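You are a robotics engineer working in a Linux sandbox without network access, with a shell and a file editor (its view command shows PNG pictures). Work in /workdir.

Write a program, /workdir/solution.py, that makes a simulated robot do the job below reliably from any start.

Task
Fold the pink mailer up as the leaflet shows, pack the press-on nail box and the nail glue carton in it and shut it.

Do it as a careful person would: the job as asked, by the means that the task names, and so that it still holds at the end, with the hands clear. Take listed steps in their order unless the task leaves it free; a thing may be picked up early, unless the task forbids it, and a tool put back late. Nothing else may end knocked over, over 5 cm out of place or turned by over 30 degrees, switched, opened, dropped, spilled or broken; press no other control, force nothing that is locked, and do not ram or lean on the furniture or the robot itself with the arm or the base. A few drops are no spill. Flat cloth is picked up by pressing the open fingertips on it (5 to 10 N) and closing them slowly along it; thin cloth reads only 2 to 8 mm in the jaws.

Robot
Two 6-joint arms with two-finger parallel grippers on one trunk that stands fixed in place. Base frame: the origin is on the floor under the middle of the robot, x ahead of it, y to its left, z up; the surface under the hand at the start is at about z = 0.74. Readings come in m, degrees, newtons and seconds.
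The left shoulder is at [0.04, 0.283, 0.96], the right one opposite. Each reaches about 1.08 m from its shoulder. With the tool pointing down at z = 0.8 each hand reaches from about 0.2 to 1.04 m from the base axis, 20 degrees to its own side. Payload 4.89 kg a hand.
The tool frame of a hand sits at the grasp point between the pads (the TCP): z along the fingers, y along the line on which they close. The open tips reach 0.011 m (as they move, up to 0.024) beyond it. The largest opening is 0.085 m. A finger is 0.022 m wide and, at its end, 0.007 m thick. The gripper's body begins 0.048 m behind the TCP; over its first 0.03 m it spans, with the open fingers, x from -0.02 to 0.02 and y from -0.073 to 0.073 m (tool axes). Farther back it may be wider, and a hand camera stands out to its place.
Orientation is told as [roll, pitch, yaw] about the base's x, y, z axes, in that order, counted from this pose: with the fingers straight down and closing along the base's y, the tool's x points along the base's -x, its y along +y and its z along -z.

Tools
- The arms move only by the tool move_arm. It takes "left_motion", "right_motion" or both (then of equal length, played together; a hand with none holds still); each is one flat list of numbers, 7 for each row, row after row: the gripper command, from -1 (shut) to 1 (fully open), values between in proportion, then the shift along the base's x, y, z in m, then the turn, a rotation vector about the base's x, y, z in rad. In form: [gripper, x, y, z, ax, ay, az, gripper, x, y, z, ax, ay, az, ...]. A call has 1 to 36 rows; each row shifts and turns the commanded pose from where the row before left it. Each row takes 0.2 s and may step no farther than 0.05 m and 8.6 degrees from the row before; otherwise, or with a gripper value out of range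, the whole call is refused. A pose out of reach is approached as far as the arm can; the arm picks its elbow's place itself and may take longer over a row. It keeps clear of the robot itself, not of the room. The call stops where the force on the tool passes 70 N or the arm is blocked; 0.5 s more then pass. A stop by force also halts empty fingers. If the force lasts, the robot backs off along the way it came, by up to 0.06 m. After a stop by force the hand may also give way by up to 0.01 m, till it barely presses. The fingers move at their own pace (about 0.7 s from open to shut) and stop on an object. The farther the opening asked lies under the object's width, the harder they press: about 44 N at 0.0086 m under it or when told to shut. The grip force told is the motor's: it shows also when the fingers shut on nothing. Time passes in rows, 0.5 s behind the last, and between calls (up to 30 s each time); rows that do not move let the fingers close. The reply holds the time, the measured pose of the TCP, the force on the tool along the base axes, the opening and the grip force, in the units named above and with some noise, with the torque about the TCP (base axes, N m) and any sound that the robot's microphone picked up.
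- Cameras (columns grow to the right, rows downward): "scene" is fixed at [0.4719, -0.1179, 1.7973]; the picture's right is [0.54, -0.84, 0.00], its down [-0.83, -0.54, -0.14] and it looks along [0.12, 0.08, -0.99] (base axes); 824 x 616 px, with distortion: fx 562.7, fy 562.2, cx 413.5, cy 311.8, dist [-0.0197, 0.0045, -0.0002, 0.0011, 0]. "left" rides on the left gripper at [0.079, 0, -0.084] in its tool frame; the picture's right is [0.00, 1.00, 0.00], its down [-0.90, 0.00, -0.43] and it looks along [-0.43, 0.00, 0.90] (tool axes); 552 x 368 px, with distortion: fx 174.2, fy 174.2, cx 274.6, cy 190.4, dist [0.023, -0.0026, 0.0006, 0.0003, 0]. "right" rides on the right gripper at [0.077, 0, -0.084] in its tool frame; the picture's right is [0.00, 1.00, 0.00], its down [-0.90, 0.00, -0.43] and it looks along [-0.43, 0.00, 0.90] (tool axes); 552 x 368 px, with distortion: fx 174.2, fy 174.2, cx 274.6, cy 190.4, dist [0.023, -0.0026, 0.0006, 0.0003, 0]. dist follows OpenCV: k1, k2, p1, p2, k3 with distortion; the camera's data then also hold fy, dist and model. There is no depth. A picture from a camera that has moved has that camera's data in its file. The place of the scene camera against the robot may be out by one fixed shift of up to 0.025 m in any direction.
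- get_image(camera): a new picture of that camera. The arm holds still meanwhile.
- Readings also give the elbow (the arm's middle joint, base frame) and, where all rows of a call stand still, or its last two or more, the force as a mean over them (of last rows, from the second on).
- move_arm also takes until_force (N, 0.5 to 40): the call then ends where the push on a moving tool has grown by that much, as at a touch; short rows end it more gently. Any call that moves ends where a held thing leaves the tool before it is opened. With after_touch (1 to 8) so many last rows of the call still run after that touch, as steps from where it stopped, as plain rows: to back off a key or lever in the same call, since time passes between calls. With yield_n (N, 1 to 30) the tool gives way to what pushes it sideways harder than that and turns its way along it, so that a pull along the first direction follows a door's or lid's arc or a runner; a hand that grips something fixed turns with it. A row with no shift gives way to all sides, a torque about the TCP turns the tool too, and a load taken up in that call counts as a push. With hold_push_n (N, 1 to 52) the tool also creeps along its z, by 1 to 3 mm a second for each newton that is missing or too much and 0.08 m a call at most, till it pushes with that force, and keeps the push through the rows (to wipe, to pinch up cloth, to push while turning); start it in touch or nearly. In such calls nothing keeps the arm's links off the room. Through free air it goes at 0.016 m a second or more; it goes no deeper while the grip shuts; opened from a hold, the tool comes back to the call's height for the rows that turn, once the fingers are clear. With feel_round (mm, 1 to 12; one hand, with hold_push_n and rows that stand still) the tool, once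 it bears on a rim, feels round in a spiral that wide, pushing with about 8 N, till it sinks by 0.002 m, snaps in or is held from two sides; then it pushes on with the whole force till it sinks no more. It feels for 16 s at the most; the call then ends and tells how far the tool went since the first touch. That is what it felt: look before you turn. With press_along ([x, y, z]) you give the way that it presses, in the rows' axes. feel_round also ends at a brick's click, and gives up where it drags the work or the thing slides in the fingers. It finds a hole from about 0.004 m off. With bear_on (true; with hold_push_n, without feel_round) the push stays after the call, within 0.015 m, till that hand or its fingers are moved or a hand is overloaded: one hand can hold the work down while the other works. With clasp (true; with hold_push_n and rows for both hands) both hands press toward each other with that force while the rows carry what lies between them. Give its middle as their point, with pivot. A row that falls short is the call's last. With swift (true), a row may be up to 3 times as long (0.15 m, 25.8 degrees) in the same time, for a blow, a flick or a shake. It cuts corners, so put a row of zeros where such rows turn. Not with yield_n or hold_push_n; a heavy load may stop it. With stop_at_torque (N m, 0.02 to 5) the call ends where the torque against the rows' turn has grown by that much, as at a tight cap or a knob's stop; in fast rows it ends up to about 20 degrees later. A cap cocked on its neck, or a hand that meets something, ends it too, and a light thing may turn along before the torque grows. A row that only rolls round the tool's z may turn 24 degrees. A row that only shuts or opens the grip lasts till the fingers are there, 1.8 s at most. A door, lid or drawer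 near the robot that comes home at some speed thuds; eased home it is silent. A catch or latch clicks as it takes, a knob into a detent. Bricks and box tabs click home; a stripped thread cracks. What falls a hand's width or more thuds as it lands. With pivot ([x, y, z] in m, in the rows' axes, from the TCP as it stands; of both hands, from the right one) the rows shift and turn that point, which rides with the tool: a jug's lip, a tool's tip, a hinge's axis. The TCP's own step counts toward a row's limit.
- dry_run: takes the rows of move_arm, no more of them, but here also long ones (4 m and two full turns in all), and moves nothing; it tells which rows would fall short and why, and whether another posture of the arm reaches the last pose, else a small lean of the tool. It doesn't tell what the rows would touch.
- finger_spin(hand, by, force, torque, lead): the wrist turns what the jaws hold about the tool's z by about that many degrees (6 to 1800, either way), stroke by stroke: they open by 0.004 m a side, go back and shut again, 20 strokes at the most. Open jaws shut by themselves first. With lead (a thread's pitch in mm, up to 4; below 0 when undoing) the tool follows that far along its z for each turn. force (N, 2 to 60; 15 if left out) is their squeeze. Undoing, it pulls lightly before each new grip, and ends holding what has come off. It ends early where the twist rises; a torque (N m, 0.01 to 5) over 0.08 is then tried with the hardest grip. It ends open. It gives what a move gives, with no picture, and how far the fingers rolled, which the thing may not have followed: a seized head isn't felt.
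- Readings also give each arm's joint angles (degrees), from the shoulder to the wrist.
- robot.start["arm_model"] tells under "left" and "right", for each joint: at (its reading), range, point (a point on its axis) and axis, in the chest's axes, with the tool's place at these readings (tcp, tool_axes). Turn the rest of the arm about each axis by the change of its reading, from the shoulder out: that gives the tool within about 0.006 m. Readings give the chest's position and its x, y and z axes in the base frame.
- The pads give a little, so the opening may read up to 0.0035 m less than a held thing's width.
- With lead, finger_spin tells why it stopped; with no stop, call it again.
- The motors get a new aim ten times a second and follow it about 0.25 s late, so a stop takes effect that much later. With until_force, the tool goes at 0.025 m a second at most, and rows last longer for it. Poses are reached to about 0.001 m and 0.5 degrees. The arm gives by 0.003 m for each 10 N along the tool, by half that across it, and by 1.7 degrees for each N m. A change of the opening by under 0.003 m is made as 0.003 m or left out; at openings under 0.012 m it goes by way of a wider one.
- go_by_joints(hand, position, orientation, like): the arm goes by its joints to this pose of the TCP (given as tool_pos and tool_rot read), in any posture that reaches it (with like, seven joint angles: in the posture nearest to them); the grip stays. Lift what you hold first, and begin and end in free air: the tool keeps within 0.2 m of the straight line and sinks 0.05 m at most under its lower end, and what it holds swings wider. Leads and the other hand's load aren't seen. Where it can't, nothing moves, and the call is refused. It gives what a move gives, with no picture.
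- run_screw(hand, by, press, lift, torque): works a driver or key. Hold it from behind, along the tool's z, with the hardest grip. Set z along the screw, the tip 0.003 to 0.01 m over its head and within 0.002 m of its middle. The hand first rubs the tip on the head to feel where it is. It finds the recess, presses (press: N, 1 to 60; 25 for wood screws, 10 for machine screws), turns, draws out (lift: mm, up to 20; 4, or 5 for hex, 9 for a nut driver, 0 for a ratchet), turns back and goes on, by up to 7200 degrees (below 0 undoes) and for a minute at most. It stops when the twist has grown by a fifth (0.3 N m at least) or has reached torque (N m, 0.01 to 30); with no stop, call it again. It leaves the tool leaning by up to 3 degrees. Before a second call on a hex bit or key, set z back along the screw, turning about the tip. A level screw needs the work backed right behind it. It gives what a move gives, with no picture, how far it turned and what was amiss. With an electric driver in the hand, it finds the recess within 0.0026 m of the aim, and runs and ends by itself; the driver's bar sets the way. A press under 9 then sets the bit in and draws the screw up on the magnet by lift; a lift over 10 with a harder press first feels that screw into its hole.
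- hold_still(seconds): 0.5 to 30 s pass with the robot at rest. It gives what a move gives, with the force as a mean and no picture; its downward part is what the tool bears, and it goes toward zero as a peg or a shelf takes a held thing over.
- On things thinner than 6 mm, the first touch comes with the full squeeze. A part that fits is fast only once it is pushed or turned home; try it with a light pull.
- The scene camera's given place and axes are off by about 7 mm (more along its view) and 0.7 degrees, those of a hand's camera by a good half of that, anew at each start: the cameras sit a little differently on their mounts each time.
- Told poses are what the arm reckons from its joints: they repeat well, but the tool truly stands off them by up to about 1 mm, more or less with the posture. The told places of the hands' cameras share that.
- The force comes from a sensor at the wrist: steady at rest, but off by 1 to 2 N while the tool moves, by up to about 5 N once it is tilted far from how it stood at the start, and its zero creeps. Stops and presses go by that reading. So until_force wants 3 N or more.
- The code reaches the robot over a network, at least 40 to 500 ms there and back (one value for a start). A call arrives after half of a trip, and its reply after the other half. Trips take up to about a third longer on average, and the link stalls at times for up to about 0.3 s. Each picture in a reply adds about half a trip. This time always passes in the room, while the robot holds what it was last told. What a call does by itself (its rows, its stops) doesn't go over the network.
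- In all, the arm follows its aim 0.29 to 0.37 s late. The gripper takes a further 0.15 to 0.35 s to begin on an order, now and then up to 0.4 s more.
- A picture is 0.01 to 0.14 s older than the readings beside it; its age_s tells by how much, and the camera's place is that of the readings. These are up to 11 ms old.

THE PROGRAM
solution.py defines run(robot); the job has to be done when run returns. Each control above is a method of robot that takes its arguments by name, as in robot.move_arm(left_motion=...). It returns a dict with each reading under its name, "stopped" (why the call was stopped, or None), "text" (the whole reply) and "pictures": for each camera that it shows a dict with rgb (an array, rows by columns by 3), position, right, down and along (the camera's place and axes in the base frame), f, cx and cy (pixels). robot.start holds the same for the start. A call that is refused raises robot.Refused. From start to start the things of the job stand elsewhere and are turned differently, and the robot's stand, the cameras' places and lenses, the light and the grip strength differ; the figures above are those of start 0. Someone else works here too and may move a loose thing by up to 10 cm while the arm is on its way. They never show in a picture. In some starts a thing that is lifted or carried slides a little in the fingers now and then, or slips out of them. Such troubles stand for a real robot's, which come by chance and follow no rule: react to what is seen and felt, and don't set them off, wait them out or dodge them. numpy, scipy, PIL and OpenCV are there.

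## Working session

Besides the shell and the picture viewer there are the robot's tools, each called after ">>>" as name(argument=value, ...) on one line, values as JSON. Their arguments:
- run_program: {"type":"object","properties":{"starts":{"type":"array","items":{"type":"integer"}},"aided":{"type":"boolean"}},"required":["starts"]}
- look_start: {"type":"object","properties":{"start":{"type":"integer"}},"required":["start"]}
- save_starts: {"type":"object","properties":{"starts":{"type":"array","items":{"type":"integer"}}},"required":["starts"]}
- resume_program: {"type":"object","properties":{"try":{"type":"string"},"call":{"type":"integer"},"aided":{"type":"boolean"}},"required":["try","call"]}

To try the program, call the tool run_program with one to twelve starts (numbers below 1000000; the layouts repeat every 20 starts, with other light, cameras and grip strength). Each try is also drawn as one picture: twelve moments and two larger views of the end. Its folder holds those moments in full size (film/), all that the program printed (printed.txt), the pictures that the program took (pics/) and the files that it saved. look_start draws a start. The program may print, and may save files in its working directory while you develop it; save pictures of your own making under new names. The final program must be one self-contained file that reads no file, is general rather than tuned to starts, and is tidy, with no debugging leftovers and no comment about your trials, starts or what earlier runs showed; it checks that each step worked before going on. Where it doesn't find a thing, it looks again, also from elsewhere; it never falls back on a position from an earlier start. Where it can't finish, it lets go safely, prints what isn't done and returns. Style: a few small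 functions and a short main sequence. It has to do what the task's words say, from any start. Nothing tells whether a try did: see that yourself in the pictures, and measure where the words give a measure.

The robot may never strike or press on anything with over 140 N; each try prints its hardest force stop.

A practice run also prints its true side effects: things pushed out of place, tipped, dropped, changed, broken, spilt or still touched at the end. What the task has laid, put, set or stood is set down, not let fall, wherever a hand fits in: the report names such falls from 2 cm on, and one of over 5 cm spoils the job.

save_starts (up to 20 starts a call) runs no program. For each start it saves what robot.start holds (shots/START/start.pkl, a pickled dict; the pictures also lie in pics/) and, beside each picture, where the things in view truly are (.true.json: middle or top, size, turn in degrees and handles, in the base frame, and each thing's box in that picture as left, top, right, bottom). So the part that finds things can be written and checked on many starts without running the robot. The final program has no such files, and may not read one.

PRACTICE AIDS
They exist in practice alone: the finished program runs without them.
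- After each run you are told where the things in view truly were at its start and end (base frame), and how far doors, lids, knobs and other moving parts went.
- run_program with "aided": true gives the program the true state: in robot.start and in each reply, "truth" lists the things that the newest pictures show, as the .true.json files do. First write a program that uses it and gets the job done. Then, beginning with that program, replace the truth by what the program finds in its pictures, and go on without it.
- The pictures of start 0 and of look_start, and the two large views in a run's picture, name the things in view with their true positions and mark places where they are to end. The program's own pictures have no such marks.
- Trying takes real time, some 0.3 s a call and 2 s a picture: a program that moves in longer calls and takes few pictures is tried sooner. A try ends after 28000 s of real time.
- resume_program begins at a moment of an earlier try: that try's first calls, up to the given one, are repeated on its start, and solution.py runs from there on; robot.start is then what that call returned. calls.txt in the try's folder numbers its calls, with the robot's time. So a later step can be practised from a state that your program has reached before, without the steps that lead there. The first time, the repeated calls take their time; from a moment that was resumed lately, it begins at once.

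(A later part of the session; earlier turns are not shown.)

>>> run_program(starts=[11,7,4,0,18,9], aided=true)

```text
start 11: the program ran to its end; ended at 535 s after 241 calls; force stops 0; side effects: none; picture: runs/030_start11/film.png
truly, at the start (base frame, m): pink mailer middle [0.421, 0.066, 0.741], turned -136.0 degrees; press-on nail box middle [0.488, 0.385, 0.748], turned 128.0 degrees; pink mailer inside top [0.424, 0.064, 0.743], turned -136.0 degrees; nail glue carton middle [0.473, -0.238, 0.748], turned -92.0 degrees; pink mailer tuck flap middle [0.59, -0.109, 0.741], turned to -0.0 degrees (shut 90.0, open 0.0); pink mailer left inner wall middle [0.556, 0.197, 0.741], turned to 0.0 degrees (shut 90.0, open 0.0); pink mailer left front ear middle [0.446, 0.204, 0.741], turned to -0.0 degrees (shut 90.0, open 0.0); pink mailer left wall top middle [0.533, 0.175, 0.741], turned to 0.0 degrees (shut 90.0, open 0.0); pink mailer left outer wall middle [0.51, 0.152, 0.741], turned to -0.0 degrees (shut 90.0, open 0.0); pink mailer lid middle [0.536, -0.053, 0.741], turned to -0.0 degrees (shut 90.0, open 0.0); pink mailer right lid wing middle [0.462, -0.125, 0.741], turned to 0.0 degrees (shut 90.0, open 0.0); pink mailer left lid wing middle [0.611, 0.019, 0.741], turned to 0.0 degrees (shut 90.0, open 0.0); pink mailer front wall middle [0.363, 0.126, 0.741], turned to 0.0 degrees (shut 90.0, open 0.0); pink mailer left back ear middle [0.56, 0.086, 0.741], turned to 0.0 degrees (shut 90.0, open 0.0); leaflet middle [0.813, 0.123, 0.873], turned -97.0 degrees; pink mailer back wall middle [0.479, 0.006, 0.741], turned to -0.0 degrees (shut 90.0, open 0.0)
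truly, at the end (base frame, m): pink mailer middle [0.547, 0.068, 0.741], turned -92.0 degrees; press-on nail box middle [0.519, 0.39, 0.748], turned 129.0 degrees; pink mailer inside top [0.551, 0.067, 0.743], turned -92.0 degrees; nail glue carton middle [0.541, 0.018, 0.751], turned 177.0 degrees; pink mailer tuck flap middle [0.492, 0.07, 0.871], turned to 21.3 degrees (shut 90.0, open 0.0); pink mailer right lid wing middle [0.542, -0.014, 0.815], turned to 90.8 degrees (shut 90.0, open 0.0); pink mailer left lid wing middle [0.548, 0.149, 0.815], turned to 90.8 degrees (shut 90.0, open 0.0); pink mailer left wall top middle [0.551, 0.158, 0.801], turned to 81.9 degrees (shut 90.0, open 0.0); pink mailer lid middle [0.558, 0.067, 0.832], turned to 51.9 degrees (shut 90.0, open 0.0); pink mailer right front ear middle [0.511, -0.032, 0.769], turned to 61.2 degrees (shut 90.0, open 0.0); pink mailer left inner wall middle [0.551, 0.154, 0.772], turned to 97.3 degrees (shut 90.0, open 0.0); pink mailer left outer wall middle [0.551, 0.161, 0.771], turned to 89.6 degrees (shut 90.0, open 0.0); pink mailer right back ear middle [0.574, -0.029, 0.769], turned to 77.1 degrees (shut 90.0, open 0.0); pink mailer right inner wall middle [0.54, -0.117, 0.759], turned to -0.9 degrees (shut 90.0, open 0.0); pink mailer front wall middle [0.494, 0.07, 0.771], turned to 91.3 degrees (shut 90.0, open 0.0); pink mailer right outer wall middle [0.542, -0.055, 0.743], turned to 2.8 degrees (shut 90.0, open 0.0)
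truly, parts that move: pink mailer tuck flap turns from 90 (shut) to 0 (open) degrees: -0 at the start, -3.4 to 108.8 on the way, 21.3 at the end; pink mailer left inner wall turns from 90 (shut) to 0 (open) degrees: 0 at the start, 0 to 105.4 on the way, 97.3 at the end; pink mailer left front ear turns from 90 (shut) to 0 (open) degrees: -0 at the start, -0 to 90 on the way, 89.5 at the end; pink mailer left wall top turns from 90 (shut) to 0 (open) degrees: 0 at the start, 0 to 98 on the way, 81.9 at the end; pink mailer left outer wall turns from 90 (shut) to 0 (open) degrees: -0 at the start, -0 to 90.4 on the way, 89.6 at the end; pink mailer lid turns from 90 (shut) to 0 (open) degrees: -0 at the start, -36.1 to 96.4 on the way, 51.9 at the end; pink mailer right lid wing turns from 90 (shut) to 0 (open) degrees: 0 at the start, -1.2 to 172 on the way, 90.8 at the end; pink mailer left lid wing turns from 90 (shut) to 0 (open) degrees: 0 at the start, 0 to 172 on the way, 90.8 at the end

start 7: the program ran to its end; ended at 496 s after 229 calls; force stops 0; side effects: none; picture: runs/030_start7/film.png
truly, at the start (base frame, m): pink mailer middle [0.392, -0.058, 0.741], turned -114.0 degrees; press-on nail box middle [0.468, 0.3, 0.748], turned -103.0 degrees; pink mailer inside top [0.395, -0.059, 0.743], turned -114.0 degrees; nail glue carton middle [0.46, -0.342, 0.748], turned 82.0 degrees; pink mailer tuck flap middle [0.614, -0.156, 0.741], turned to -0.0 degrees (shut 90.0, open 0.0); pink mailer right lid wing middle [0.502, -0.22, 0.741], turned to 0.0 degrees (shut 90.0, open 0.0); pink mailer lid middle [0.543, -0.125, 0.741], turned to -0.0 degrees (shut 90.0, open 0.0); leaflet middle [0.824, -0.068, 0.873], turned -76.0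 degrees; pink mailer left inner wall middle [0.467, 0.114, 0.741], turned to 0.0 degrees (shut 90.0, open 0.0); pink mailer right back ear middle [0.421, -0.195, 0.741], turned to 0.0 degrees (shut 90.0, open 0.0); pink mailer left wall top middle [0.454, 0.085, 0.741], turned to 0.0 degrees (shut 90.0, open 0.0); pink mailer back wall middle [0.468, -0.092, 0.741], turned to -0.0 degrees (shut 90.0, open 0.0); pink mailer left lid wing middle [0.585, -0.03, 0.741], turned to 0.0 degrees (shut 90.0, open 0.0); pink mailer left outer wall middle [0.441, 0.055, 0.741], turned to -0.0 degrees (shut 90.0, open 0.0); pink mailer left back ear middle [0.513, 0.013, 0.741], turned to 0.0 degrees (shut 90.0, open 0.0); pink mailer left front ear middle [0.362, 0.079, 0.741], turned to -0.0 degrees (shut 90.0, open 0.0)
truly, at the end (base frame, m): nail glue carton middle [0.45, -0.176, 0.748], turned 1.0 degrees; pink mailer left wall top middle [0.477, 0.07, 0.801], turned to 82.8 degrees (shut 90.0, open 0.0); pink mailer right wall top middle [0.471, -0.11, 0.801], turned to 81.2 degrees (shut 90.0, open 0.0); pink mailer left lid wing middle [0.478, 0.062, 0.777], turned to 91.2 degrees (shut 90.0, open 0.0); pink mailer right lid wing middle [0.472, -0.101, 0.777], turned to 91.0 degrees (shut 90.0, open 0.0); pink mailer left inner wall middle [0.477, 0.067, 0.772], turned to 96.5 degrees (shut 90.0, open 0.0); pink mailer left outer wall middle [0.477, 0.074, 0.771], turned to 89.6 degrees (shut 90.0, open 0.0); pink mailer right inner wall middle [0.471, -0.106, 0.773], turned to 98.0 degrees (shut 90.0, open 0.0); pink mailer right outer wall middle [0.471, -0.113, 0.771], turned to 89.6 degrees (shut 90.0, open 0.0); pink mailer lid middle [0.474, -0.02, 0.798],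 turned to 91.2 degrees (shut 90.0, open 0.0); pink mailer front wall middle [0.42, -0.018, 0.771], turned to 89.1 degrees (shut 90.0, open 0.0); pink mailer tuck flap middle [0.423, -0.018, 0.77], turned to 88.3 degrees (shut 90.0, open 0.0); pink mailer back wall middle [0.527, -0.022, 0.771], turned to 91.2 degrees (shut 90.0, open 0.0); leaflet middle [0.824, -0.068, 0.873], turned -76.0 degrees
truly, parts that move: pink mailer tuck flap turns from 90 (shut) to 0 (open) degrees: -0 at the start, -0.5 to 108.1 on the way, 88.3 at the end; pink mailer right lid wing turns from 90 (shut) to 0 (open) degrees: 0 at the start, 0 to 172 on the way, 91 at the end; pink mailer lid turns from 90 (shut) to 0 (open) degrees: -0 at the start, -34.2 to 91.3 on the way, 91.2 at the end; pink mailer left inner wall turns from 90 (shut) to 0 (open) degrees: 0 at the start, 0 to 109.2 on the way, 96.5 at the end; pink mailer right back ear turns from 90 (shut) to 0 (open) degrees: 0 at the start, 0 to 89.8 on the way, 89.5 at the end; pink mailer left wall top turns from 90 (shut) to 0 (open) degrees: 0 at the start, 0 to 99.1 on the way, 82.8 at the end; pink mailer back wall turns from 90 (shut) to 0 (open) degrees: -0 at the start, -0.1 to 124.4 on the way, 91.2 at the end; pink mailer left lid wing turns from 90 (shut) to 0 (open) degrees: 0 at the start, -1.3 to 172 on the way, 91.2 at the end

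start 4: the program ran to its end; ended at 315 s after 160 calls; force stops 1, the hardest at 70 N; side effects: none; picture: runs/030_start4/film.png
truly, at the start (base frame, m): pink mailer middle [0.514, -0.122, 0.741], turned -41.0 degrees; press-on nail box middle [0.584, 0.261, 0.748], turned -110.0 degrees; pink mailer inside top [0.517, -0.119, 0.743], turned -41.0 degrees; nail glue carton middle [0.556, -0.378, 0.748], turned -64.0 degrees; pink mailer right front ear middle [0.547, -0.259, 0.741], turned to -0.0 degrees (shut 90.0, open 0.0); pink mailer right inner wall middle [0.657, -0.245, 0.741], turned to 0.0 degrees (shut 90.0, open 0.0); pink mailer right wall top middle [0.632, -0.224, 0.741], turned to 0.0 degrees (shut 90.0, open 0.0); pink mailer left lid wing middle [0.545, 0.071, 0.741], turned to 0.0 degrees (shut 90.0, open 0.0); pink mailer right outer wall middle [0.607, -0.203, 0.741], turned to -0.0 degrees (shut 90.0, open 0.0); pink mailer left back ear middle [0.482, 0.014, 0.741], turned to 0.0 degrees (shut 90.0, open 0.0); pink mailer lid middle [0.623, 0.003, 0.741], turned to -0.0 degrees (shut 90.0, open 0.0); pink mailer tuck flap middle [0.674, 0.062, 0.741], turned to -0.0 degrees (shut 90.0, open 0.0); pink mailer front wall middle [0.46, -0.185, 0.741], turned to 0.0 degrees (shut 90.0, open 0.0); pink mailer back wall middle [0.569, -0.059, 0.741], turned to -0.0 degrees (shut 90.0, open 0.0); pink mailer right back ear middle [0.654, -0.134, 0.741], turned to 0.0 degrees (shut 90.0, open 0.0); pink mailer left outer wall middle [0.421, -0.042, 0.741], turned to -0.0 degrees (shut 90.0, open 0.0)
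truly, at the end (base frame, m): pink mailer middle [0.486, -0.059, 0.741], turned -91.0 degrees; press-on nail box middle [0.584, 0.261, 0.748], turned -110.0 degrees; pink mailer inside top [0.49, -0.059, 0.743], turned -91.0 degrees; nail glue carton middle [0.556, -0.378, 0.748], turned -64.0 degrees; pink mailer right inner wall middle [0.484, -0.161, 0.804], turned to 69.9 degrees (shut 90.0, open 0.0); pink mailer right wall top middle [0.484, -0.188, 0.791], turned to 38.6 degrees (shut 90.0, open 0.0); pink mailer left front ear middle [0.441, 0.043, 0.775], turned to 60.7 degrees (shut 90.0, open 0.0); pink mailer right front ear middle [0.441, -0.151, 0.777], turned to 83.2 degrees (shut 90.0, open 0.0); pink mailer right lid wing middle [0.597, -0.164, 0.837], turned to 0.0 degrees (shut 90.0, open 0.0); pink mailer left lid wing middle [0.6, 0.043, 0.836], turned to -0.8 degrees (shut 90.0, open 0.0); pink mailer right outer wall middle [0.484, -0.17, 0.765], turned to 51.9 degrees (shut 90.0, open 0.0); pink mailer right back ear middle [0.533, -0.154, 0.778], turned to 77.5 degrees (shut 90.0, open 0.0); pink mailer left back ear middle [0.538, 0.042, 0.776], turned to 61.0 degrees (shut 90.0, open 0.0); pink mailer tuck flap middle [0.64, -0.061, 0.903], turned to 1.2 degrees (shut 90.0, open 0.0); pink mailer lid middle [0.598, -0.06, 0.836], turned to -0.9 degrees (shut 90.0, open 0.0); pink mailer front wall middle [0.42, -0.058, 0.768], turned to 67.3 degrees (shut 90.0, open 0.0)
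truly, parts that move: pink mailer right front ear turns from 90 (shut) to 0 (open) degrees: -0 at the start, -0 to 89.8 on the way, 83.2 at the end; pink mailer right inner wall turns from 90 (shut) to 0 (open) degrees: 0 at the start, 0 to 118.2 on the way, 69.9 at the end; pink mailer right wall top turns from 90 (shut) to 0 (open) degrees: 0 at the start, 0 to 77.9 on the way, 38.6 at the end; pink mailer left lid wing turns from 90 (shut) to 0 (open) degrees: 0 at the start, -0.9 to 1.6 on the way, -0.8 at the end; pink mailer right outer wall turns from 90 (shut) to 0 (open) degrees: -0 at the start, -0 to 90.3 on the way, 51.9 at the end; pink mailer left back ear turns from 90 (shut) to 0 (open) degrees: 0 at the start, 0 to 81.8 on the way, 61 at the end; pink mailer lid turns from 90 (shut) to 0 (open) degrees: -0 at the start, -8.7 to 8 on the way, -0.9 at the end; pink mailer tuck flap turns from 90 (shut) to 0 (open) degrees: -0 at the start, -0 to 12 on the way, 1.2 at the end

start 0: the program ran to its end; ended at 402 s after 195 calls; force stops 1, the hardest at 73 N; side effects: none; picture: runs/030_start0/film.png
truly, at the start (base frame, m): pink mailer middle [0.596, -0.043, 0.741], turned -95.0 degrees; press-on nail box middle [0.676, 0.312, 0.748], turned 112.0 degrees; pink mailer inside top [0.6, -0.044, 0.743], turned -95.0 degrees; nail glue carton middle [0.676, -0.411, 0.748], turned -113.0 degrees; pink mailer left inner wall middle [0.611, 0.144, 0.741], turned to 0.0 degrees (shut 90.0, open 0.0); pink mailer left wall top middle [0.608, 0.112, 0.741], turned to 0.0 degrees (shut 90.0, open 0.0); pink mailer left outer wall middle [0.606, 0.079, 0.741], turned to -0.0 degrees (shut 90.0, open 0.0); pink mailer left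 front ear middle [0.523, 0.077, 0.741], turned to -0.0 degrees (shut 90.0, open 0.0); pink mailer left back ear middle [0.687, 0.063, 0.741], turned to 0.0 degrees (shut 90.0, open 0.0); pink mailer right inner wall middle [0.581, -0.231, 0.741], turned to 0.0 degrees (shut 90.0, open 0.0); pink mailer left lid wing middle [0.77, 0.047, 0.741], turned to 0.0 degrees (shut 90.0, open 0.0); pink mailer right wall top middle [0.583, -0.199, 0.741], turned to 0.0 degrees (shut 90.0, open 0.0); pink mailer front wall middle [0.513, -0.037, 0.741], turned to 0.0 degrees (shut 90.0, open 0.0); pink mailer right back ear middle [0.669, -0.163, 0.741], turned to 0.0 degrees (shut 90.0, open 0.0); pink mailer right outer wall middle [0.586, -0.166, 0.741], turned to -0.0 degrees (shut 90.0, open 0.0); pink mailer back wall middle [0.679, -0.05, 0.741], turned to -0.0 degrees (shut 90.0, open 0.0)
truly, at the end (base frame, m): pink mailer middle [0.529, -0.05, 0.741], turned -90.0 degrees; press-on nail box middle [0.676, 0.312, 0.748], turned 112.0 degrees; pink mailer inside top [0.533, -0.05, 0.743], turned -90.0 degrees; nail glue carton middle [0.676, -0.411, 0.748], turned -113.0 degrees; pink mailer right inner wall middle [0.529, -0.154, 0.808], turned to 72.0 degrees (shut 90.0, open 0.0); pink mailer right wall top middle [0.529, -0.18, 0.792], turned to 29.4 degrees (shut 90.0, open 0.0); pink mailer left front ear middle [0.482, 0.045, 0.777], turned to 78.0 degrees (shut 90.0, open 0.0); pink mailer right front ear middle [0.483, -0.14, 0.778], turned to 88.5 degrees (shut 90.0, open 0.0); pink mailer left lid wing middle [0.646, 0.054, 0.834], turned to -0.8 degrees (shut 90.0, open 0.0); pink mailer right lid wing middle [0.646, -0.153, 0.834], turned to 0.0 degrees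 (shut 90.0, open 0.0); pink mailer right outer wall middle [0.529, -0.161, 0.765], turned to 52.6 degrees (shut 90.0, open 0.0); pink mailer right back ear middle [0.579, -0.144, 0.778], turned to 79.0 degrees (shut 90.0, open 0.0); pink mailer left back ear middle [0.581, 0.052, 0.776], turned to 60.4 degrees (shut 90.0, open 0.0); pink mailer left outer wall middle [0.529, 0.073, 0.742], turned to 0.6 degrees (shut 90.0, open 0.0); pink mailer front wall middle [0.461, -0.05, 0.767], turned to 61.5 degrees (shut 90.0, open 0.0); pink mailer lid middle [0.646, -0.05, 0.834], turned to -0.9 degrees (shut 90.0, open 0.0)
truly, parts that move: pink mailer left inner wall turns from 90 (shut) to 0 (open) degrees: 0 at the start, 0 to 1.3 on the way, 1.1 at the end; pink mailer left wall top turns from 90 (shut) to 0 (open) degrees: 0 at the start, 0 to 2 on the way, 1 at the end; pink mailer left outer wall turns from 90 (shut) to 0 (open) degrees: -0 at the start, -0 to 4.9 on the way, 0.6 at the end; pink mailer left front ear turns from 90 (shut) to 0 (open) degrees: -0 at the start, -0 to 88.2 on the way, 78 at the end; pink mailer left back ear turns from 90 (shut) to 0 (open) degrees: 0 at the start, 0 to 79.5 on the way, 60.4 at the end; pink mailer right inner wall turns from 90 (shut) to 0 (open) degrees: 0 at the start, 0 to 120.8 on the way, 72 at the end; pink mailer left lid wing turns from 90 (shut) to 0 (open) degrees: 0 at the start, -0.8 to 1.4 on the way, -0.8 at the end; pink mailer right wall top turns from 90 (shut) to 0 (open) degrees: 0 at the start, 0 to 74.3 on the way, 29.4 at the end

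start 18: the program ran to its end; ended at 469 s after 218 calls; force stops 0; side effects: none; picture: runs/030_start18/film.png
truly, at the start (base frame, m): pink mailer middle [0.454, -0.039, 0.741], turned -58.0 degrees; press-on nail box middle [0.519, 0.281, 0.748], turned 77.0 degrees; pink mailer inside top [0.458, -0.036, 0.743], turned -58.0 degrees; nail glue carton middle [0.509, -0.414, 0.748], turned -106.0 degrees; pink mailer right inner wall middle [0.555, -0.198, 0.741], turned to 0.0 degrees (shut 90.0, open 0.0); pink mailer left lid wing middle [0.539, 0.138, 0.741], turned to 0.0 degrees (shut 90.0, open 0.0); pink mailer right wall top middle [0.537, -0.17, 0.741], turned to 0.0 degrees (shut 90.0, open 0.0); pink mailer left back ear middle [0.463, 0.101, 0.741], turned to 0.0 degrees (shut 90.0, open 0.0); pink mailer right outer wall middle [0.52, -0.143, 0.741], turned to -0.0 degrees (shut 90.0, open 0.0); pink mailer right front ear middle [0.445, -0.178, 0.741], turned to -0.0 degrees (shut 90.0, open 0.0); leaflet middle [0.846, -0.197, 0.873], turned -99.0 degrees; pink mailer lid middle [0.594, 0.05, 0.741], turned to -0.0 degrees (shut 90.0, open 0.0); pink mailer tuck flap middle [0.66, 0.091, 0.741], turned to -0.0 degrees (shut 90.0, open 0.0); pink mailer right back ear middle [0.584, -0.091, 0.741], turned to 0.0 degrees (shut 90.0, open 0.0); pink mailer back wall middle [0.525, 0.006, 0.741], turned to -0.0 degrees (shut 90.0, open 0.0); pink mailer left wall top middle [0.371, 0.093, 0.741], turned to 0.0 degrees (shut 90.0, open 0.0)
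truly, at the end (base frame, m): pink mailer middle [0.494, -0.064, 0.741], turned -92.0 degrees; press-on nail box middle [0.519, 0.281, 0.748], turned 77.0 degrees; pink mailer inside top [0.498, -0.064, 0.743], turned -92.0 degrees; nail glue carton middle [0.509, -0.414, 0.748], turned -106.0 degrees; pink mailer right lid wing middle [0.552, -0.169, 0.853], turned to 0.0 degrees (shut 90.0, open 0.0); pink mailer tuck flap middle [0.56, -0.066, 0.931], turned to 1.2 degrees (shut 90.0, open 0.0); pink mailer left lid wing middle [0.559, 0.038, 0.853], turned to -1.5 degrees (shut 90.0, open 0.0); pink mailer right wall top middle [0.491, -0.154, 0.801], turned to 81.3 degrees (shut 90.0, open 0.0); pink mailer lid middle [0.555, -0.066, 0.853], turned to -1.4 degrees (shut 90.0, open 0.0); pink mailer right inner wall middle [0.491, -0.15, 0.773], turned to 97.9 degrees (shut 90.0, open 0.0); pink mailer left front ear middle [0.466, 0.032, 0.77], turned to 78.6 degrees (shut 90.0, open 0.0); pink mailer right outer wall middle [0.491, -0.157, 0.771], turned to 89.6 degrees (shut 90.0, open 0.0); pink mailer left inner wall middle [0.498, 0.068, 0.77], turned to 41.0 degrees (shut 90.0, open 0.0); pink mailer right back ear middle [0.523, -0.155, 0.771], turned to 89.5 degrees (shut 90.0, open 0.0); pink mailer left back ear middle [0.529, 0.03, 0.771], turned to 78.8 degrees (shut 90.0, open 0.0); pink mailer front wall middle [0.439, -0.062, 0.771], turned to 88.6 degrees (shut 90.0, open 0.0)
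truly, parts that move: pink mailer right inner wall turns from 90 (shut) to 0 (open) degrees: 0 at the start, 0 to 111.2 on the way, 97.9 at the end; pink mailer left lid wing turns from 90 (shut) to 0 (open) degrees: 0 at the start, -1.5 to 1.4 on the way, -1.5 at the end; pink mailer right wall top turns from 90 (shut) to 0 (open) degrees: 0 at the start, 0 to 99.1 on the way, 81.3 at the end; pink mailer left back ear turns from 90 (shut) to 0 (open) degrees: 0 at the start, 0 to 101.8 on the way, 78.8 at the end; pink mailer right outer wall turns from 90 (shut) to 0 (open) degrees: -0 at the start, -0 to 90.4 on the way, 89.6 at the end; pink mailer right front ear turns from 90 (shut) to 0 (open) degrees: -0 at the start, -0 to 89.8 on the way, 89.5 at the end; pink mailer lid turns from 90 (shut) to 0 (open) degrees: -0 at the start, -7.3 to 7.6 on the way, -1.4 at the end; pink mailer tuck flap turns from 90 (shut) to 0 (open) degrees: -0 at the start, -0 to 10.7 on the way, 1.2 at the end

start 9: the program ran to its end; ended at 618 s after 279 calls; force stops 0; side effects: none; picture: runs/030_start9/film.png
truly, at the start (base frame, m): pink mailer middle [0.503, -0.05, 0.741], turned -90.0 degrees; press-on nail box middle [0.596, 0.234, 0.748], turned 58.0 degrees; pink mailer inside top [0.507, -0.051, 0.743], turned -90.0 degrees; nail glue carton middle [0.575, -0.335, 0.748], turned -110.0 degrees; pink mailer right inner wall middle [0.502, -0.239, 0.741], turned to 0.0 degrees (shut 90.0, open 0.0); pink mailer right back ear middle [0.584, -0.165, 0.741], turned to 0.0 degrees (shut 90.0, open 0.0); pink mailer right wall top middle [0.502, -0.206, 0.741], turned to 0.0 degrees (shut 90.0, open 0.0); pink mailer right lid wing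 middle [0.668, -0.155, 0.741], turned to 0.0 degrees (shut 90.0, open 0.0); pink mailer left inner wall middle [0.504, 0.138, 0.741], turned to 0.0 degrees (shut 90.0, open 0.0); pink mailer left wall top middle [0.504, 0.105, 0.741], turned to 0.0 degrees (shut 90.0, open 0.0); pink mailer right outer wall middle [0.502, -0.173, 0.741], turned to -0.0 degrees (shut 90.0, open 0.0); pink mailer left outer wall middle [0.503, 0.073, 0.741], turned to -0.0 degrees (shut 90.0, open 0.0); pink mailer left back ear middle [0.585, 0.063, 0.741], turned to 0.0 degrees (shut 90.0, open 0.0); pink mailer left front ear middle [0.421, 0.064, 0.741], turned to -0.0 degrees (shut 90.0, open 0.0); pink mailer right front ear middle [0.42, -0.164, 0.741], turned to -0.0 degrees (shut 90.0, open 0.0); pink mailer left lid wing middle [0.669, 0.052, 0.741], turned to 0.0 degrees (shut 90.0, open 0.0)
truly, at the end (base frame, m): pink mailer middle [0.507, -0.047, 0.741], turned -94.0 degrees; press-on nail box middle [0.503, -0.025, 0.751], turned -93.0 degrees; pink mailer inside top [0.511, -0.047, 0.743], turned -94.0 degrees; nail glue carton middle [0.506, -0.098, 0.751], turned 176.0 degrees; pink mailer tuck flap middle [0.45, -0.043, 0.859], turned to 46.1 degrees (shut 90.0, open 0.0); pink mailer right lid wing middle [0.499, -0.128, 0.815], turned to 91.5 degrees (shut 90.0, open 0.0); pink mailer left lid wing middle [0.51, 0.035, 0.815], turned to 92.0 degrees (shut 90.0, open 0.0); pink mailer right wall top middle [0.501, -0.137, 0.801], turned to 80.4 degrees (shut 90.0, open 0.0); pink mailer left wall top middle [0.513, 0.043, 0.801], turned to 90.3 degrees (shut 90.0, open 0.0); pink mailer lid middle [0.518, -0.047, 0.832], turned to 52.4 degrees (shut 90.0, open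 0.0); pink mailer left outer wall middle [0.513, 0.047, 0.771], turned to 89.5 degrees (shut 90.0, open 0.0); pink mailer right outer wall middle [0.5, -0.14, 0.771], turned to 89.6 degrees (shut 90.0, open 0.0); pink mailer front wall middle [0.453, -0.043, 0.771], turned to 90.8 degrees (shut 90.0, open 0.0)
truly, parts that move: pink mailer right inner wall turns from 90 (shut) to 0 (open) degrees: 0 at the start, 0 to 109.1 on the way, 98.8 at the end; pink mailer right back ear turns from 90 (shut) to 0 (open) degrees: 0 at the start, 0 to 94.2 on the way, 89.5 at the end; pink mailer right wall top turns from 90 (shut) to 0 (open) degrees: 0 at the start, 0 to 98.9 on the way, 80.4 at the end; pink mailer right lid wing turns from 90 (shut) to 0 (open) degrees: 0 at the start, 0 to 172 on the way, 91.5 at the end; pink mailer left inner wall turns from 90 (shut) to 0 (open) degrees: 0 at the start, 0 to 109.4 on the way, 89 at the end; pink mailer left wall top turns from 90 (shut) to 0 (open) degrees: 0 at the start, 0 to 99.2 on the way, 90.3 at the end; pink mailer right outer wall turns from 90 (shut) to 0 (open) degrees: -0 at the start, -0 to 90.6 on the way, 89.6 at the end; pink mailer left outer wall turns from 90 (shut) to 0 (open) degrees: -0 at the start, -0 to 90.6 on the way, 89.5 at the end
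```

```bash
cd /workdir; for s in 11 7 4 0 18 9; do echo "=== $s"; grep -vE '^[0-9]+ ' runs/030_start$s/trace.txt; done
```

```text
=== 11
survey t2  [0,-1,0]o85 [0,0,0]o85 -79,66 y-46|
calib t7  [0,0,0]o85 [0,0,0]o85 0,0 y-46|
flat t11  [1,0,-1]o85 [0,0,-1]o85 0,0 y-46|
lift 0.7 9 15 14 13 14 14 14 13
lift 0.3 10 16 17 18 16 17 19 19 21 22 22
raise_front t72  [0,0,-1]o85 [0,1,-1]o85 4,0 y-46| FW46
tip t90  [0,0,-1]o0 [0,0,0]o3 1,3 y25 tilt14| FW53 ROW3 RWT2
hooked t97  [0,-1,-1]o0 [0,0,-1]o85 2,-3 y24 tilt4| FW46
raise_back t119  [0,0,0]o85 [0,1,0]o85 -0,-1 y22| ROW0
centre t132  [-1,0,0]o85 [0,0,0]o85 1,-1 y0|
bend_front t152  [1,-1,0]o85 [0,0,0]o85 1,-1 y1| FW67
fold_ears t178  [0,0,0]o85 [0,0,0]o85 -1,1 y1| RBE78 RFE79
fold_ears t204  [0,0,0]o85 [-1,0,0]o85 0,0 y1| LFE82 LBE77
flap t224  [-2,-1,-1]o0 [0,1,0]o85 0,1 y1| LOW36 BW51
lock 1 True
roll_side t268  CLICK [0,-1,-1]o85 [-1,0,-1]o85 5,1 y2| LIW97 LFE90 LWT82 LOW90 FW89 LBE90 RBE74 RFE73
STOP stopped in row 4 (right hand): the held thing left the tool; the comma
lock 4 False
roll_side t341  [-1,-1,-1]o85 [-1,1,-1]o85 -1,-1 y2| RBE78 RFE79
lean_lid t356  [0,0,0]o85 [0,0,0]o85 0,0 y2| L-10
good t358  [0,0,-1]o85 [0,0,0]o85 0,0 y2| RWT21
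grip 39.6
pack t377  [0,0,-1]o85 [0,0,-1]o85 0,0 y2|
good t379  [-1,0,-1]o85 [0,0,-1]o85 0,0 y2|
grip 53.6
pack t395  [0,0,-1]o85 [0,0,0]o85 2,1 y1|
fold_wing t415  [-1,0,0]o85 [0,1,-1]o85 0,0 y1| LLW91
fold_wing t434  [0,0,0]o85 [0,0,0]o85 -1,-1 y1| RLW91
tuck t462  [0,0,0]o85 [-2,3,24]o86 0,0 y1| TF56 L2 BW91 RBE73 RFE76
enter t470  [4,2,5]o55 [-2,2,24]o86 0,0 y1| TF104 L49
down t473  [-15,0,2]o50 [6,2,22]o86 19,-5 y-2| TF-3 L96 BW83 RBE82 RFE65
shut t485  [0,-1,0]o85 [0,0,0]o85 14,-2 y0| TF18 L52 RBE77 RFE61
setback the front wall is not in the jaws
roll_side t511  [0,0,0]o85 [0,1,0]o85 17,-4 y-1| TF24 FW91
setback the front wall is not in the jaws
centre t535  [0,0,1]o85 [0,0,-1]o85 20,0 y-2| TF21
=== 7
survey t2  [0,0,1]o85 [0,1,-1]o85 -108,-58 y-24|
calib t6  [0,1,1]o85 [0,0,0]o85 0,0 y-24|
flat t9  [-1,1,1]o85 [0,0,0]o85 0,0 y-24|
lift -0.6 7 15 13 14 14 14 14 14
lift -0.1 7 15 14 14 14 16 17 18 0
lift -1.0 10 20 19 18 18 20 22 22 21 10 8
STOP stopped in row 6 (right hand): the held thing left the tool; the comma
raise_front t92  [-1,1,1]o85 [0,1,0]o85 4,1 y-24| FW49
tip t109  [-2,1,0]o3 [1,1,0]o0 0,-3 y-25 tilt15| LWT2 LOW3 FW53
hooked t116  [-1,1,0]o85 [0,1,0]o0 0,2 y-24 tilt5| FW49
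raise_back t136  [-1,1,0]o85 [0,0,0]o85 -0,1 y-23| BW59
centre t150  [-1,1,0]o85 [0,0,-1]o85 -2,1 y0| LOW0
bend_front t171  [-1,1,0]o85 [0,0,0]o85 1,0 y0| FW67
fold_ears t198  [-1,2,0]o85 [0,0,0]o85 -1,0 y0| LBE78 LFE80
fold_ears t224  [-1,1,0]o85 [0,0,0]o85 0,0 y0| RBE79 RFE80
flap t247  [-1,1,1]o85 [0,1,0]o0 0,0 y0| BW51 ROW36
lock 0 True
roll_side t300  CLICK [0,1,0]o85 [0,1,0]o85 4,0 y-1| RBE90 LFE78 ROW90 RWT81 RIW98 FW91 RFE90
lock 0 True
roll_side t346  CLICK [-2,1,1]o85 [0,0,0]o85 1,0 y-1| LIW98 LWT81 LOW90 LFE90
lean_lid t362  [-1,1,1]o85 [0,0,0]o85 0,0 y-1| L-12
good t364  [-1,1,1]o85 [0,1,0]o85 0,0 y-1| LBE90
grip 39.6
STOP stopped in row 17 (right hand): the held thing left the tool; the comm
pack t383  THUD [-1,1,1]o85 [0,0,0]o85 0,0 y-1|
good t386  [0,0,1]o85 [0,0,0]o85 0,0 y-1|
grip 53.699999999999996
pack t406  [-1,1,0]o85 [0,0,0]o85 4,1 y-2|
fold_wing t425  [-1,1,0]o85 [0,0,1]o85 2,0 y-2| LLW91
fold_wing t444  [-1,0,1]o85 [0,0,-2]o85 3,-1 y-2| RLW91
tuck t472  [-4,4,34]o86 [0,1,0]o85 0,0 y-2| TF56 L2 BW91
enter t481  [-3,4,33]o86 [-4,0,3]o35 0,0 y-2| TF108 L58
down t484  [-3,4,33]o86 [-1,1,3]o48 0,0 y-2| TF93 L86
shut t496  [-1,1,1]o85 [1,0,0]o85 0,0 y-2| L91
=== 4
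survey t2  [0,0,0]o85 [0,0,0]o85 14,-122 y49|
calib t7  [0,-1,0]o85 [-1,0,0]o85 0,0 y49|
flat t11  [1,0,-2]o85 [-1,0,0]o85 0,0 y49|
lift -0.0 9 14 13 13 14 13 15 15
lift 0.1 10 15 15 14 14 14 15 19 22 21 22
raise_front t72  [0,-2,-2]o85 [-1,0,0]o85 4,-0 y49| FW46
tip t90  [0,-1,-3]o3 [-1,0,0]o0 1,-3 y-25 tilt14| FW53 LOW3 LWT3
hooked t97  [0,0,-3]o85 [-2,0,0]o0 2,4 y-24 tilt4| FW46 BW2
raise_back t119  [0,0,-1]o85 [-1,-1,0]o85 1,1 y-23| LOW0
centre t132  [0,-1,-1]o85 [-1,0,0]o85 -1,-0 y0|
bend_front t150  [0,0,-2]o85 [0,0,0]o85 2,0 y-1| FW67
fold_ears t175  [0,0,-1]o85 [0,0,0]o85 -1,-0 y-1| LBE80 LFE79
fold_ears t200  [0,-1,-2]o85 [0,-1,0]o85 1,0 y-1| RFE83 RBE77
flap t220  [-1,-1,-1]o85 [-1,0,0]o0 0,0 y-1| ROW36 BW51
lock 4 False
roll_side t298  [0,-1,-2]o85 [-1,0,0]o85 -5,-0 y-1| RIW70 RWT39 ROW52 LBE61 LFE61
STOP stopped in row 12 (right hand): the force on the tool passed its limit
setback stopped in row 12 (right hand): the force on the tool passed its limit at 70 N (the readings are from after the stop); the commanded pose is now the measured one
roll_side t315  [0,-1,-2]o85 [0,0,0]o85 0,0 y-1|
=== 0
survey t2  [0,0,0]o85 [0,0,0]o85 96,-43 y-5|
calib t6  [0,-1,0]o85 [0,1,0]o85 0,0 y-5|
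flat t9  [0,-1,0]o85 [0,0,0]o85 0,0 y-5|
lift -1.2 10 15 13 11 11 10 12 14
lift -1.0 10 13 12 15 15 16 17 1
lift -0.8 14 16 15 17 19 19 19 20 19 23 25
STOP stopped in row 6 (right hand): the held thing left the tool; the comma
raise_front t93  [0,-1,0]o85 [0,0,0]o85 7,1 y-5| FW15
raise_front t111  [0,-1,0]o85 [-1,0,0]o85 1,0 y-5| FW50
tip t127  [0,0,0]o3 [0,-2,1]o0 0,-3 y-25 tilt14| LOW2 FW53
hooked t134  [0,-2,0]o85 [0,0,1]o0 1,2 y-24 tilt5| FW50
raise_back t156  [0,-2,0]o85 [0,0,0]o85 0,0 y-24| BW59
centre t169  [0,-1,0]o85 [1,1,0]o85 -1,0 y0| LOW0
bend_front t189  [0,-2,0]o85 [-1,0,0]o85 1,1 y-1| FW66
fold_ears t216  [0,-2,0]o85 [-1,0,0]o85 0,-1 y-1| LFE82 LBE76
fold_ears t242  [0,-2,0]o85 [0,0,0]o85 -1,1 y-1| RBE79 RFE80
flap t262  [0,-2,-1]o85 [0,2,0]o0 -2,-0 y-1| ROW37 BW50
lock 4 False
roll_side t362  [0,-1,0]o85 [0,0,0]o85 -8,21 y-1| LFE75 LBE60 RIW70 RWT38 ROW52
STOP stopped in row 3 (right hand): the force on the tool passed its limit 
setback stopped in row 3 (right hand): the force on the tool passed its limit at 73 N (the readings are from after the stop); the commanded pose is now the measured one
roll_side t389  [0,-1,0]o85 [0,0,1]o85 -8,18 y3| LFE78 RWT29 RFE88
centre t401  [0,-1,-1]o85 [0,1,0]o85 -2,-1 y0| FW62
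=== 18
survey t2  [0,0,1]o85 [0,0,0]o85 -46,-39 y32|
calib t6  [0,0,0]o85 [0,0,0]o85 0,0 y32|
flat t10  [-1,0,0]o85 [1,1,0]o85 0,0 y32|
lift 0.7 11 13 13 13 12 12 12 14
lift -0.8 10 13 12 13 14 15 18 0
lift -0.4 13 16 16 16 18 18 20 19 21 25 27
STOP stopped in row 6 (left hand): the held thing left the tool; the comman
raise_front t96  [0,-1,0]o85 [2,0,0]o85 7,-1 y33| FW15
raise_front t116  [0,-1,0]o85 [1,1,-1]o85 0,0 y33| FW51
tip t135  [-1,0,0]o3 [2,1,1]o0 1,-3 y-25 tilt15| LOW3
hooked t142  [-1,0,0]o85 [2,2,1]o0 0,2 y-25 tilt5|
raise_back t165  [0,0,0]o85 [2,0,0]o85 -1,0 y-24| BW59
centre t180  [0,0,0]o85 [2,0,0]o85 0,-1 y0| LOW0
bend_front t200  [0,0,0]o85 [1,1,-1]o85 1,1 y-1| FW68
fold_ears t228  [-1,0,-1]o85 [2,0,0]o85 -1,-0 y-1| LBE79 LFE78
fold_ears t255  [0,0,-1]o85 [1,0,0]o85 1,0 y-1| RFE83 RBE79
flap t277  [0,0,-1]o85 [1,1,1]o0 0,0 y-1| ROW36 BW52
lock 1 True
roll_side t326  CLICK [0,0,0]o85 [2,0,-1]o85 5,1 y-2| RIW98 RWT81 ROW90 RFE90 RBE90 FW90 LFE74
lock 4 False
roll_side t404  [0,0,0]o85 [2,0,0]o85 -1,-0 y-2| LIW33 LFE79
lock 4 False
roll_side t468  [0,-1,0]o85 [1,1,0]o85 -1,1 y-2| LIW41
=== 9
survey t2  [0,0,1]o85 [0,-1,0]o85 3,-50 y0|
calib t7  [1,0,2]o85 [0,1,1]o85 0,0 y0|
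flat t11  [0,-1,2]o85 [0,0,0]o85 0,0 y0|
lift -0.6 10 12 12 12 12 12 12 10
lift -0.3 12 16 16 17 17 17 16 19 21 0
raise_front t80  [0,-1,2]o85 [0,1,0]o85 7,0 y-1| FW6
lift -1.6 7 11 10 10 11 10 8 9
lift -1.5 9 16 14 14 14 15 16 16 14 15 12
raise_front t147  [0,-1,2]o85 [0,1,0]o85 3,1 y-1| FW49
tip t165  [1,-1,2]o3 [0,1,0]o0 2,-4 y-25 tilt15| LWT2 LOW3 FW53
hooked t173  [1,-1,2]o85 [0,2,0]o0 3,2 y-24 tilt5| FW49
raise_back t197  [1,-1,2]o85 [0,0,0]o85 -1,1 y-24| BW59
centre t211  [1,-1,2]o85 [0,0,0]o85 -1,-0 y0| LOW0
bend_front t235  [0,-1,2]o85 [0,1,0]o85 1,1 y-1| FW68
fold_ears t263  [0,-1,2]o85 [0,0,0]o85 -1,-1 y-1| LBE78 LFE78
fold_ears t291  [0,-1,2]o85 [0,0,0]o85 0,0 y-1| RBE76 RFE84
flap t313  [1,-1,2]o85 [0,2,0]o0 0,0 y-1| ROW36 BW53
STOP stopped in row 3 (right hand): the held thing left the tool; the comma
STOP stopped in row 5 (right hand): the held thing left the tool; the comma
lock 1 True
roll_side t366  CLICK [0,-1,2]o85 [0,0,-1]o85 6,3 y-2| RIW99 RBE90 RWT80 ROW90 RFE90 FW89
lock 1 True
roll_side t424  CLICK [1,-2,2]o85 [0,0,-1]o85 0,-1 y-2| LIW98 LWT82 LOW90 LFE90
lean_lid t440  [1,-2,2]o85 [0,0,0]o85 1,0 y-2| L-11
good t444  [1,-2,2]o85 [0,0,-1]o85 0,0 y-2| LBE90
grip 39.5
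pack t462  [0,-2,2]o85 [0,0,0]o85 0,0 y-2|
good t466  [0,0,1]o85 [1,0,0]o85 0,0 y-2|
grip 53.5
pack t486  [0,-1,2]o85 [0,0,0]o85 6,2 y-4|
fold_wing t508  [1,0,2]o85 [1,0,0]o85 2,0 y-4| LLW92
fold_wing t530  [1,0,2]o85 [0,0,0]o85 2,1 y-4| RLW92
tuck t558  [-2,-1,40]o86 [0,1,-1]o85 1,0 y-4| BW91 TF56 L2
enter t566  [-2,0,39]o86 [3,-4,6]o55 0,0 y-4| TF106 L48
STOP stopped in row 7 (right hand): the held thing left the tool; the comma
down t571  [7,2,33]o86 [2,1,4]o48 0,0 y-4| TF53 L85
shut t584  [0,-1,2]o85 [0,1,0]o85 -1,-1 y-4| TF46 L51
enter t600  [-2,0,33]o86 [-6,1,3]o36 1,0 y-4| LIW89 LWT91 BW86 TF77 L78
down t604  [-2,-1,33]o85 [1,0,2]o48 1,0 y-4| BW91 TF56 L85
shut t618  [0,-1,2]o85 [0,0,-1]o85 1,0 y-4| TF46 L52
```

```bash
cd /workdir; for s in 4 0; do echo "=== $s"; awk '/^flap/{f=1} f{print} /^roll_side/{if(f) exit}' runs/030_start$s/trace.txt | cut -c1-170; done
```

```text
=== 4
flap t220  [-1,-1,-1]o85 [-1,0,0]o0 0,0 y-1| ROW36 BW51
117 roll_side:403 t225.3 | F[-1,1,4] e[1,2,0]/0 o33.6 | F[-2,0,0] e[-3,-2,0]/0 o0.0
118 roll_side:405 t227.3 | F[-1,1,4] e[1,2,0]/0 o33.6 | F[-2,0,0] e[-3,-1,0]/0 o0.0
119 roll_side:407 t229.2 | F[-1,0,13] e[1,1,4]/1 o18.5 | F[-1,-1,0] e[-3,-1,0]/0 o0.0
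120 roll_side:413 t231.9 | F[-1,-1,14] e[1,1,4]/1 o18.0 | F[-1,0,3] e[-2,-2,1]/0 o0.0
121 roll_side:414 t235.2 | F[-1,0,13] e[1,1,3]/1 o19.7 | F[-2,0,1] e[-3,-1,0]/0 o74.4
122 roll_side:415 t239.2 | F[0,0,13] e[1,1,3]/1 o19.7 | F[-2,0,1] e[-3,-2,0]/0 o69.6
123 roll_side:419 t243.1 | F[-1,0,14] e[1,1,4]/0 o18.5 | F[1,1,1] e[-2,-1,0]/0 o21.1
124 lock_side:369 t245.0 | F[-2,1,14] e[1,1,4]/0 o19.2 | F[0,-5,2] e[-2,-4,0]/0 o9.1
125 lock_side:376 t246.8 | F[-1,-1,14] e[1,1,3]/1 o19.7 | F[1,4,0] e[-2,0,-1]/0 o9.1
126 lock_side:377 t248.7 | F[-2,-1,13] e[1,1,3]/1 o19.7 | F[0,3,6] e[-2,-1,2]/0 o9.1
127 lock_side:380 t251.6 | F[-1,0,12] e[1,1,2]/1 o19.7 | F[0,2,-6] e[-3,-1,-2]/2 o19.9
128 lock_side:374 t252.9 | F[0,3,11] e[1,2,2]/1 o19.7 | F[-1,-6,-5] e[-3,-3,-2]/2 o20.4
129 lock_side:374 t254.3 | F[-1,2,10] e[1,2,2]/0 o19.7 | F[1,-5,-3] e[-2,-2,-1]/1 o10.8
130 lock_side:376 t256.2 | F[-1,-1,9] e[1,1,2]/0 o19.7 | F[1,3,-2] e[-2,-1,0]/1 o11.3
131 lock_side:377 t258.3 | F[-1,-1,10] e[1,1,2]/1 o19.7 | F[0,-4,5] e[-3,-3,2]/0 o9.6
132 lock_side:380 t261.2 | F[-1,0,9] e[1,1,1]/0 o19.7 | F[0,0,-6] e[-3,-2,-1]/2 o20.4
133 lock_side:374 t262.5 | F[-1,4,8] e[1,2,1]/0 o19.7 | F[-1,-5,-6] e[-2,-3,-1]/2 o20.4
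134 lock_side:374 t264.0 | F[0,1,8] e[1,2,1]/0 o19.7 | F[1,-2,-4] e[-2,-2,0]/1 o10.3
135 lock_side:376 t265.9 | F[0,0,7] e[1,1,1]/0 o19.7 | F[1,1,-2] e[-3,-2,0]/0 o10.8
136 lock_side:377 t267.9 | F[-1,-1,8] e[1,1,1]/0 o19.9 | F[1,-3,5] e[-3,-2,3]/0 o9.6
137 lock_side:380 t270.8 | F[0,0,7] e[1,1,1]/0 o19.7 | F[0,0,-5] e[-2,-2,-1]/2 o20.4
138 lock_side:374 t272.1 | F[0,4,8] e[1,2,0]/0 o19.7 | F[0,-5,-6] e[-3,-3,-1]/2 o20.4
139 lock_side:374 t273.6 | F[-1,1,6] e[1,2,1]/0 o19.7 | F[2,-3,-4] e[-3,-2,0]/1 o10.3
140 lock_side:376 t275.4 | F[0,0,6] e[1,2,0]/0 o19.2 | F[0,0,-1] e[-3,-2,0]/0 o10.8
141 lock_side:377 t277.5 | F[-1,1,7] e[1,1,1]/0 o19.2 | F[1,-4,6] e[-3,-3,3]/0 o9.6
142 lock_side:380 t280.4 | F[-1,0,7] e[0,2,1]/0 o18.5 | F[1,0,-5] e[-2,-2,-1]/2 o19.9
143 lock_side:374 t281.8 | F[0,2,7] e[1,2,1]/0 o18.7 | F[0,-4,-5] e[-3,-3,-1]/2 o19.9
144 lock_side:374 t283.3 | F[0,1,6] e[1,2,1]/0 o19.2 | F[1,-3,-4] e[-3,-2,0]/1 o10.3
145 lock_side:376 t285.2 | F[-1,0,6] e[1,2,1]/0 o18.7 | F[1,1,-2] e[-3,-2,1]/0 o11.3
146 lock_side:377 t287.2 | F[-1,0,7] e[0,2,1]/0 o18.0 | F[-1,-5,5] e[-3,-3,3]/0 o9.6
147 lock_side:380 t290.7 | F[0,2,5] e[1,2,0]/0 o19.7 | F[0,-2,-6] e[-4,-3,-1]/1 o13.7
lock 4 False
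148 lock_side:382 t294.1 | F[0,0,0] e[1,1,-2]/0 o19.9 | F[0,0,0] e[-3,-2,0]/0 o30.0
149 roll_side:422 t295.4 | F[0,0,0] e[1,2,-1]/0 o19.9 | F[0,0,0] e[-3,-2,0]/0 o30.0
150 look:554 t297.5 | F[0,-1,-2] e[1,2,-1]/0 o85.2 | F[-1,0,0] e[-3,-2,0]/0 o85.2
roll_side t298  [0,-1,-2]o85 [-1,0,0]o85 -5,-0 y-1| RIW70 RWT39 ROW52 LBE61 LFE61
=== 0
flap t262  [0,-2,-1]o85 [0,2,0]o0 -2,-0 y-1| ROW37 BW50
142 roll_side:403 t282.0 | F[-1,1,5] e[0,0,3]/0 o34.7 | F[0,1,0] e[0,1,0]/0 o0.0
143 roll_side:405 t284.2 | F[-1,1,5] e[0,1,3]/0 o34.7 | F[0,0,0] e[0,0,0]/0 o0.0
144 roll_side:407 t286.2 | F[-1,0,9] e[0,1,4]/0 o20.1 | F[0,1,1] e[0,0,0]/0 o0.0
145 roll_side:413 t289.0 | F[-1,0,8] e[0,0,4]/0 o20.1 | F[0,0,2] e[0,1,0]/0 o0.0
146 roll_side:414 t292.4 | F[-1,1,8] e[0,0,4]/0 o20.1 | F[0,2,0] e[0,1,0]/0 o74.9
147 roll_side:415 t296.7 | F[-1,1,8] e[0,0,4]/0 o20.1 | F[0,0,1] e[1,1,0]/0 o70.0
148 roll_side:419 t300.1 | F[-1,0,8] e[0,0,4]/0 o20.1 | F[0,1,1] e[0,1,0]/0 o19.1
149 lock_side:369 t302.3 | F[-1,1,9] e[0,0,4]/0 o20.1 | F[0,-3,0] e[1,0,0]/0 o9.2
150 lock_side:376 t304.3 | F[-1,0,8] e[0,0,4]/0 o20.1 | F[0,3,0] e[1,1,0]/0 o9.6
151 lock_side:377 t306.3 | F[-2,0,7] e[0,0,4]/0 o20.1 | F[0,2,8] e[1,1,3]/0 o9.6
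152 lock_side:380 t310.0 | F[0,0,9] e[0,0,5]/0 o20.1 | F[-1,0,-10] e[1,1,-3]/3 o18.2
153 lock_side:374 t311.4 | F[-1,2,9] e[0,1,4]/0 o20.5 | F[0,-2,-11] e[0,0,-3]/3 o18.5
154 lock_side:374 t313.7 | F[-1,0,6] e[0,0,3]/0 o20.1 | F[0,0,-5] e[1,1,-1]/2 o9.6
155 lock_side:376 t315.7 | F[-1,0,5] e[0,0,3]/0 o20.1 | F[0,0,0] e[1,0,-1]/0 o10.6
156 lock_side:377 t317.9 | F[-1,0,6] e[0,0,3]/0 o20.1 | F[0,-4,9] e[0,0,3]/0 o9.2
157 lock_side:380 t321.6 | F[-1,2,9] e[0,1,5]/0 o20.5 | F[-1,-1,-11] e[0,1,-3]/3 o18.2
158 lock_side:374 t323.0 | F[-1,1,10] e[0,0,4]/0 o19.5 | F[0,-1,-10] e[0,1,-3]/3 o18.2
159 lock_side:374 t325.3 | F[0,-1,4] e[0,0,2]/0 o19.1 | F[-1,0,-4] e[0,1,-1]/1 o9.6
160 lock_side:376 t327.3 | F[1,0,2] e[0,0,2]/0 o18.8 | F[-2,0,0] e[0,1,0]/1 o10.9
161 lock_side:377 t329.5 | F[0,0,2] e[-1,0,2]/0 o18.8 | F[-1,-4,10] e[1,1,4]/0 o10.6
162 lock_side:380 t333.2 | F[0,0,10] e[0,0,5]/0 o19.5 | F[-1,1,-10] e[0,1,-3]/3 o16.8
163 lock_side:374 t334.6 | F[0,0,9] e[0,0,4]/0 o19.5 | F[-1,0,-10] e[0,1,-3]/3 o16.8
164 lock_side:374 t336.9 | F[1,0,3] e[0,0,2]/0 o19.1 | F[-2,0,-4] e[0,0,-1]/1 o9.6
165 lock_side:376 t338.9 | F[0,0,2] e[0,0,1]/0 o18.5 | F[-1,0,0] e[0,1,0]/1 o10.9
166 lock_side:377 t341.1 | F[0,0,3] e[0,0,2]/0 o18.8 | F[-1,-4,9] e[1,0,4]/0 o9.9
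167 lock_side:380 t344.8 | F[-1,0,10] e[0,0,5]/0 o19.5 | F[-1,1,-10] e[0,1,-3]/3 o17.2
168 lock_side:374 t346.1 | F[0,0,9] e[0,0,5]/0 o19.5 | F[-1,0,-10] e[-1,1,-2]/3 o16.8
169 lock_side:374 t348.4 | F[2,0,4] e[0,0,2]/0 o18.8 | F[-2,0,-4] e[-1,0,0]/1 o9.6
170 lock_side:376 t350.4 | F[1,0,3] e[0,0,2]/0 o18.5 | F[-2,0,0] e[0,1,-1]/1 o9.9
171 lock_side:377 t352.4 | F[2,0,2] e[0,0,2]/0 o18.5 | F[-5,-3,18] e[-1,0,8]/1 o9.6
172 lock_side:380 t356.1 | F[2,0,10] e[1,0,5]/0 o18.5 | F[-2,1,-10] e[0,1,-2]/3 o16.5
lock 4 False
173 lock_side:382 t358.3 | F[-1,0,0] e[-1,0,1]/0 o18.8 | F[0,-1,-1] e[0,1,0]/0 o30.0
174 roll_side:422 t359.7 | F[0,0,0] e[-1,1,1]/0 o18.8 | F[0,0,0] e[0,1,0]/0 o30.0
175 look:554 t361.9 | F[0,-1,0] e[0,0,1]/0 o85.1 | F[0,0,0] e[-1,1,0]/0 o85.1
roll_side t362  [0,-1,0]o85 [0,0,0]o85 -8,21 y-1| LFE75 LBE60 RIW70 RWT38 ROW52
```

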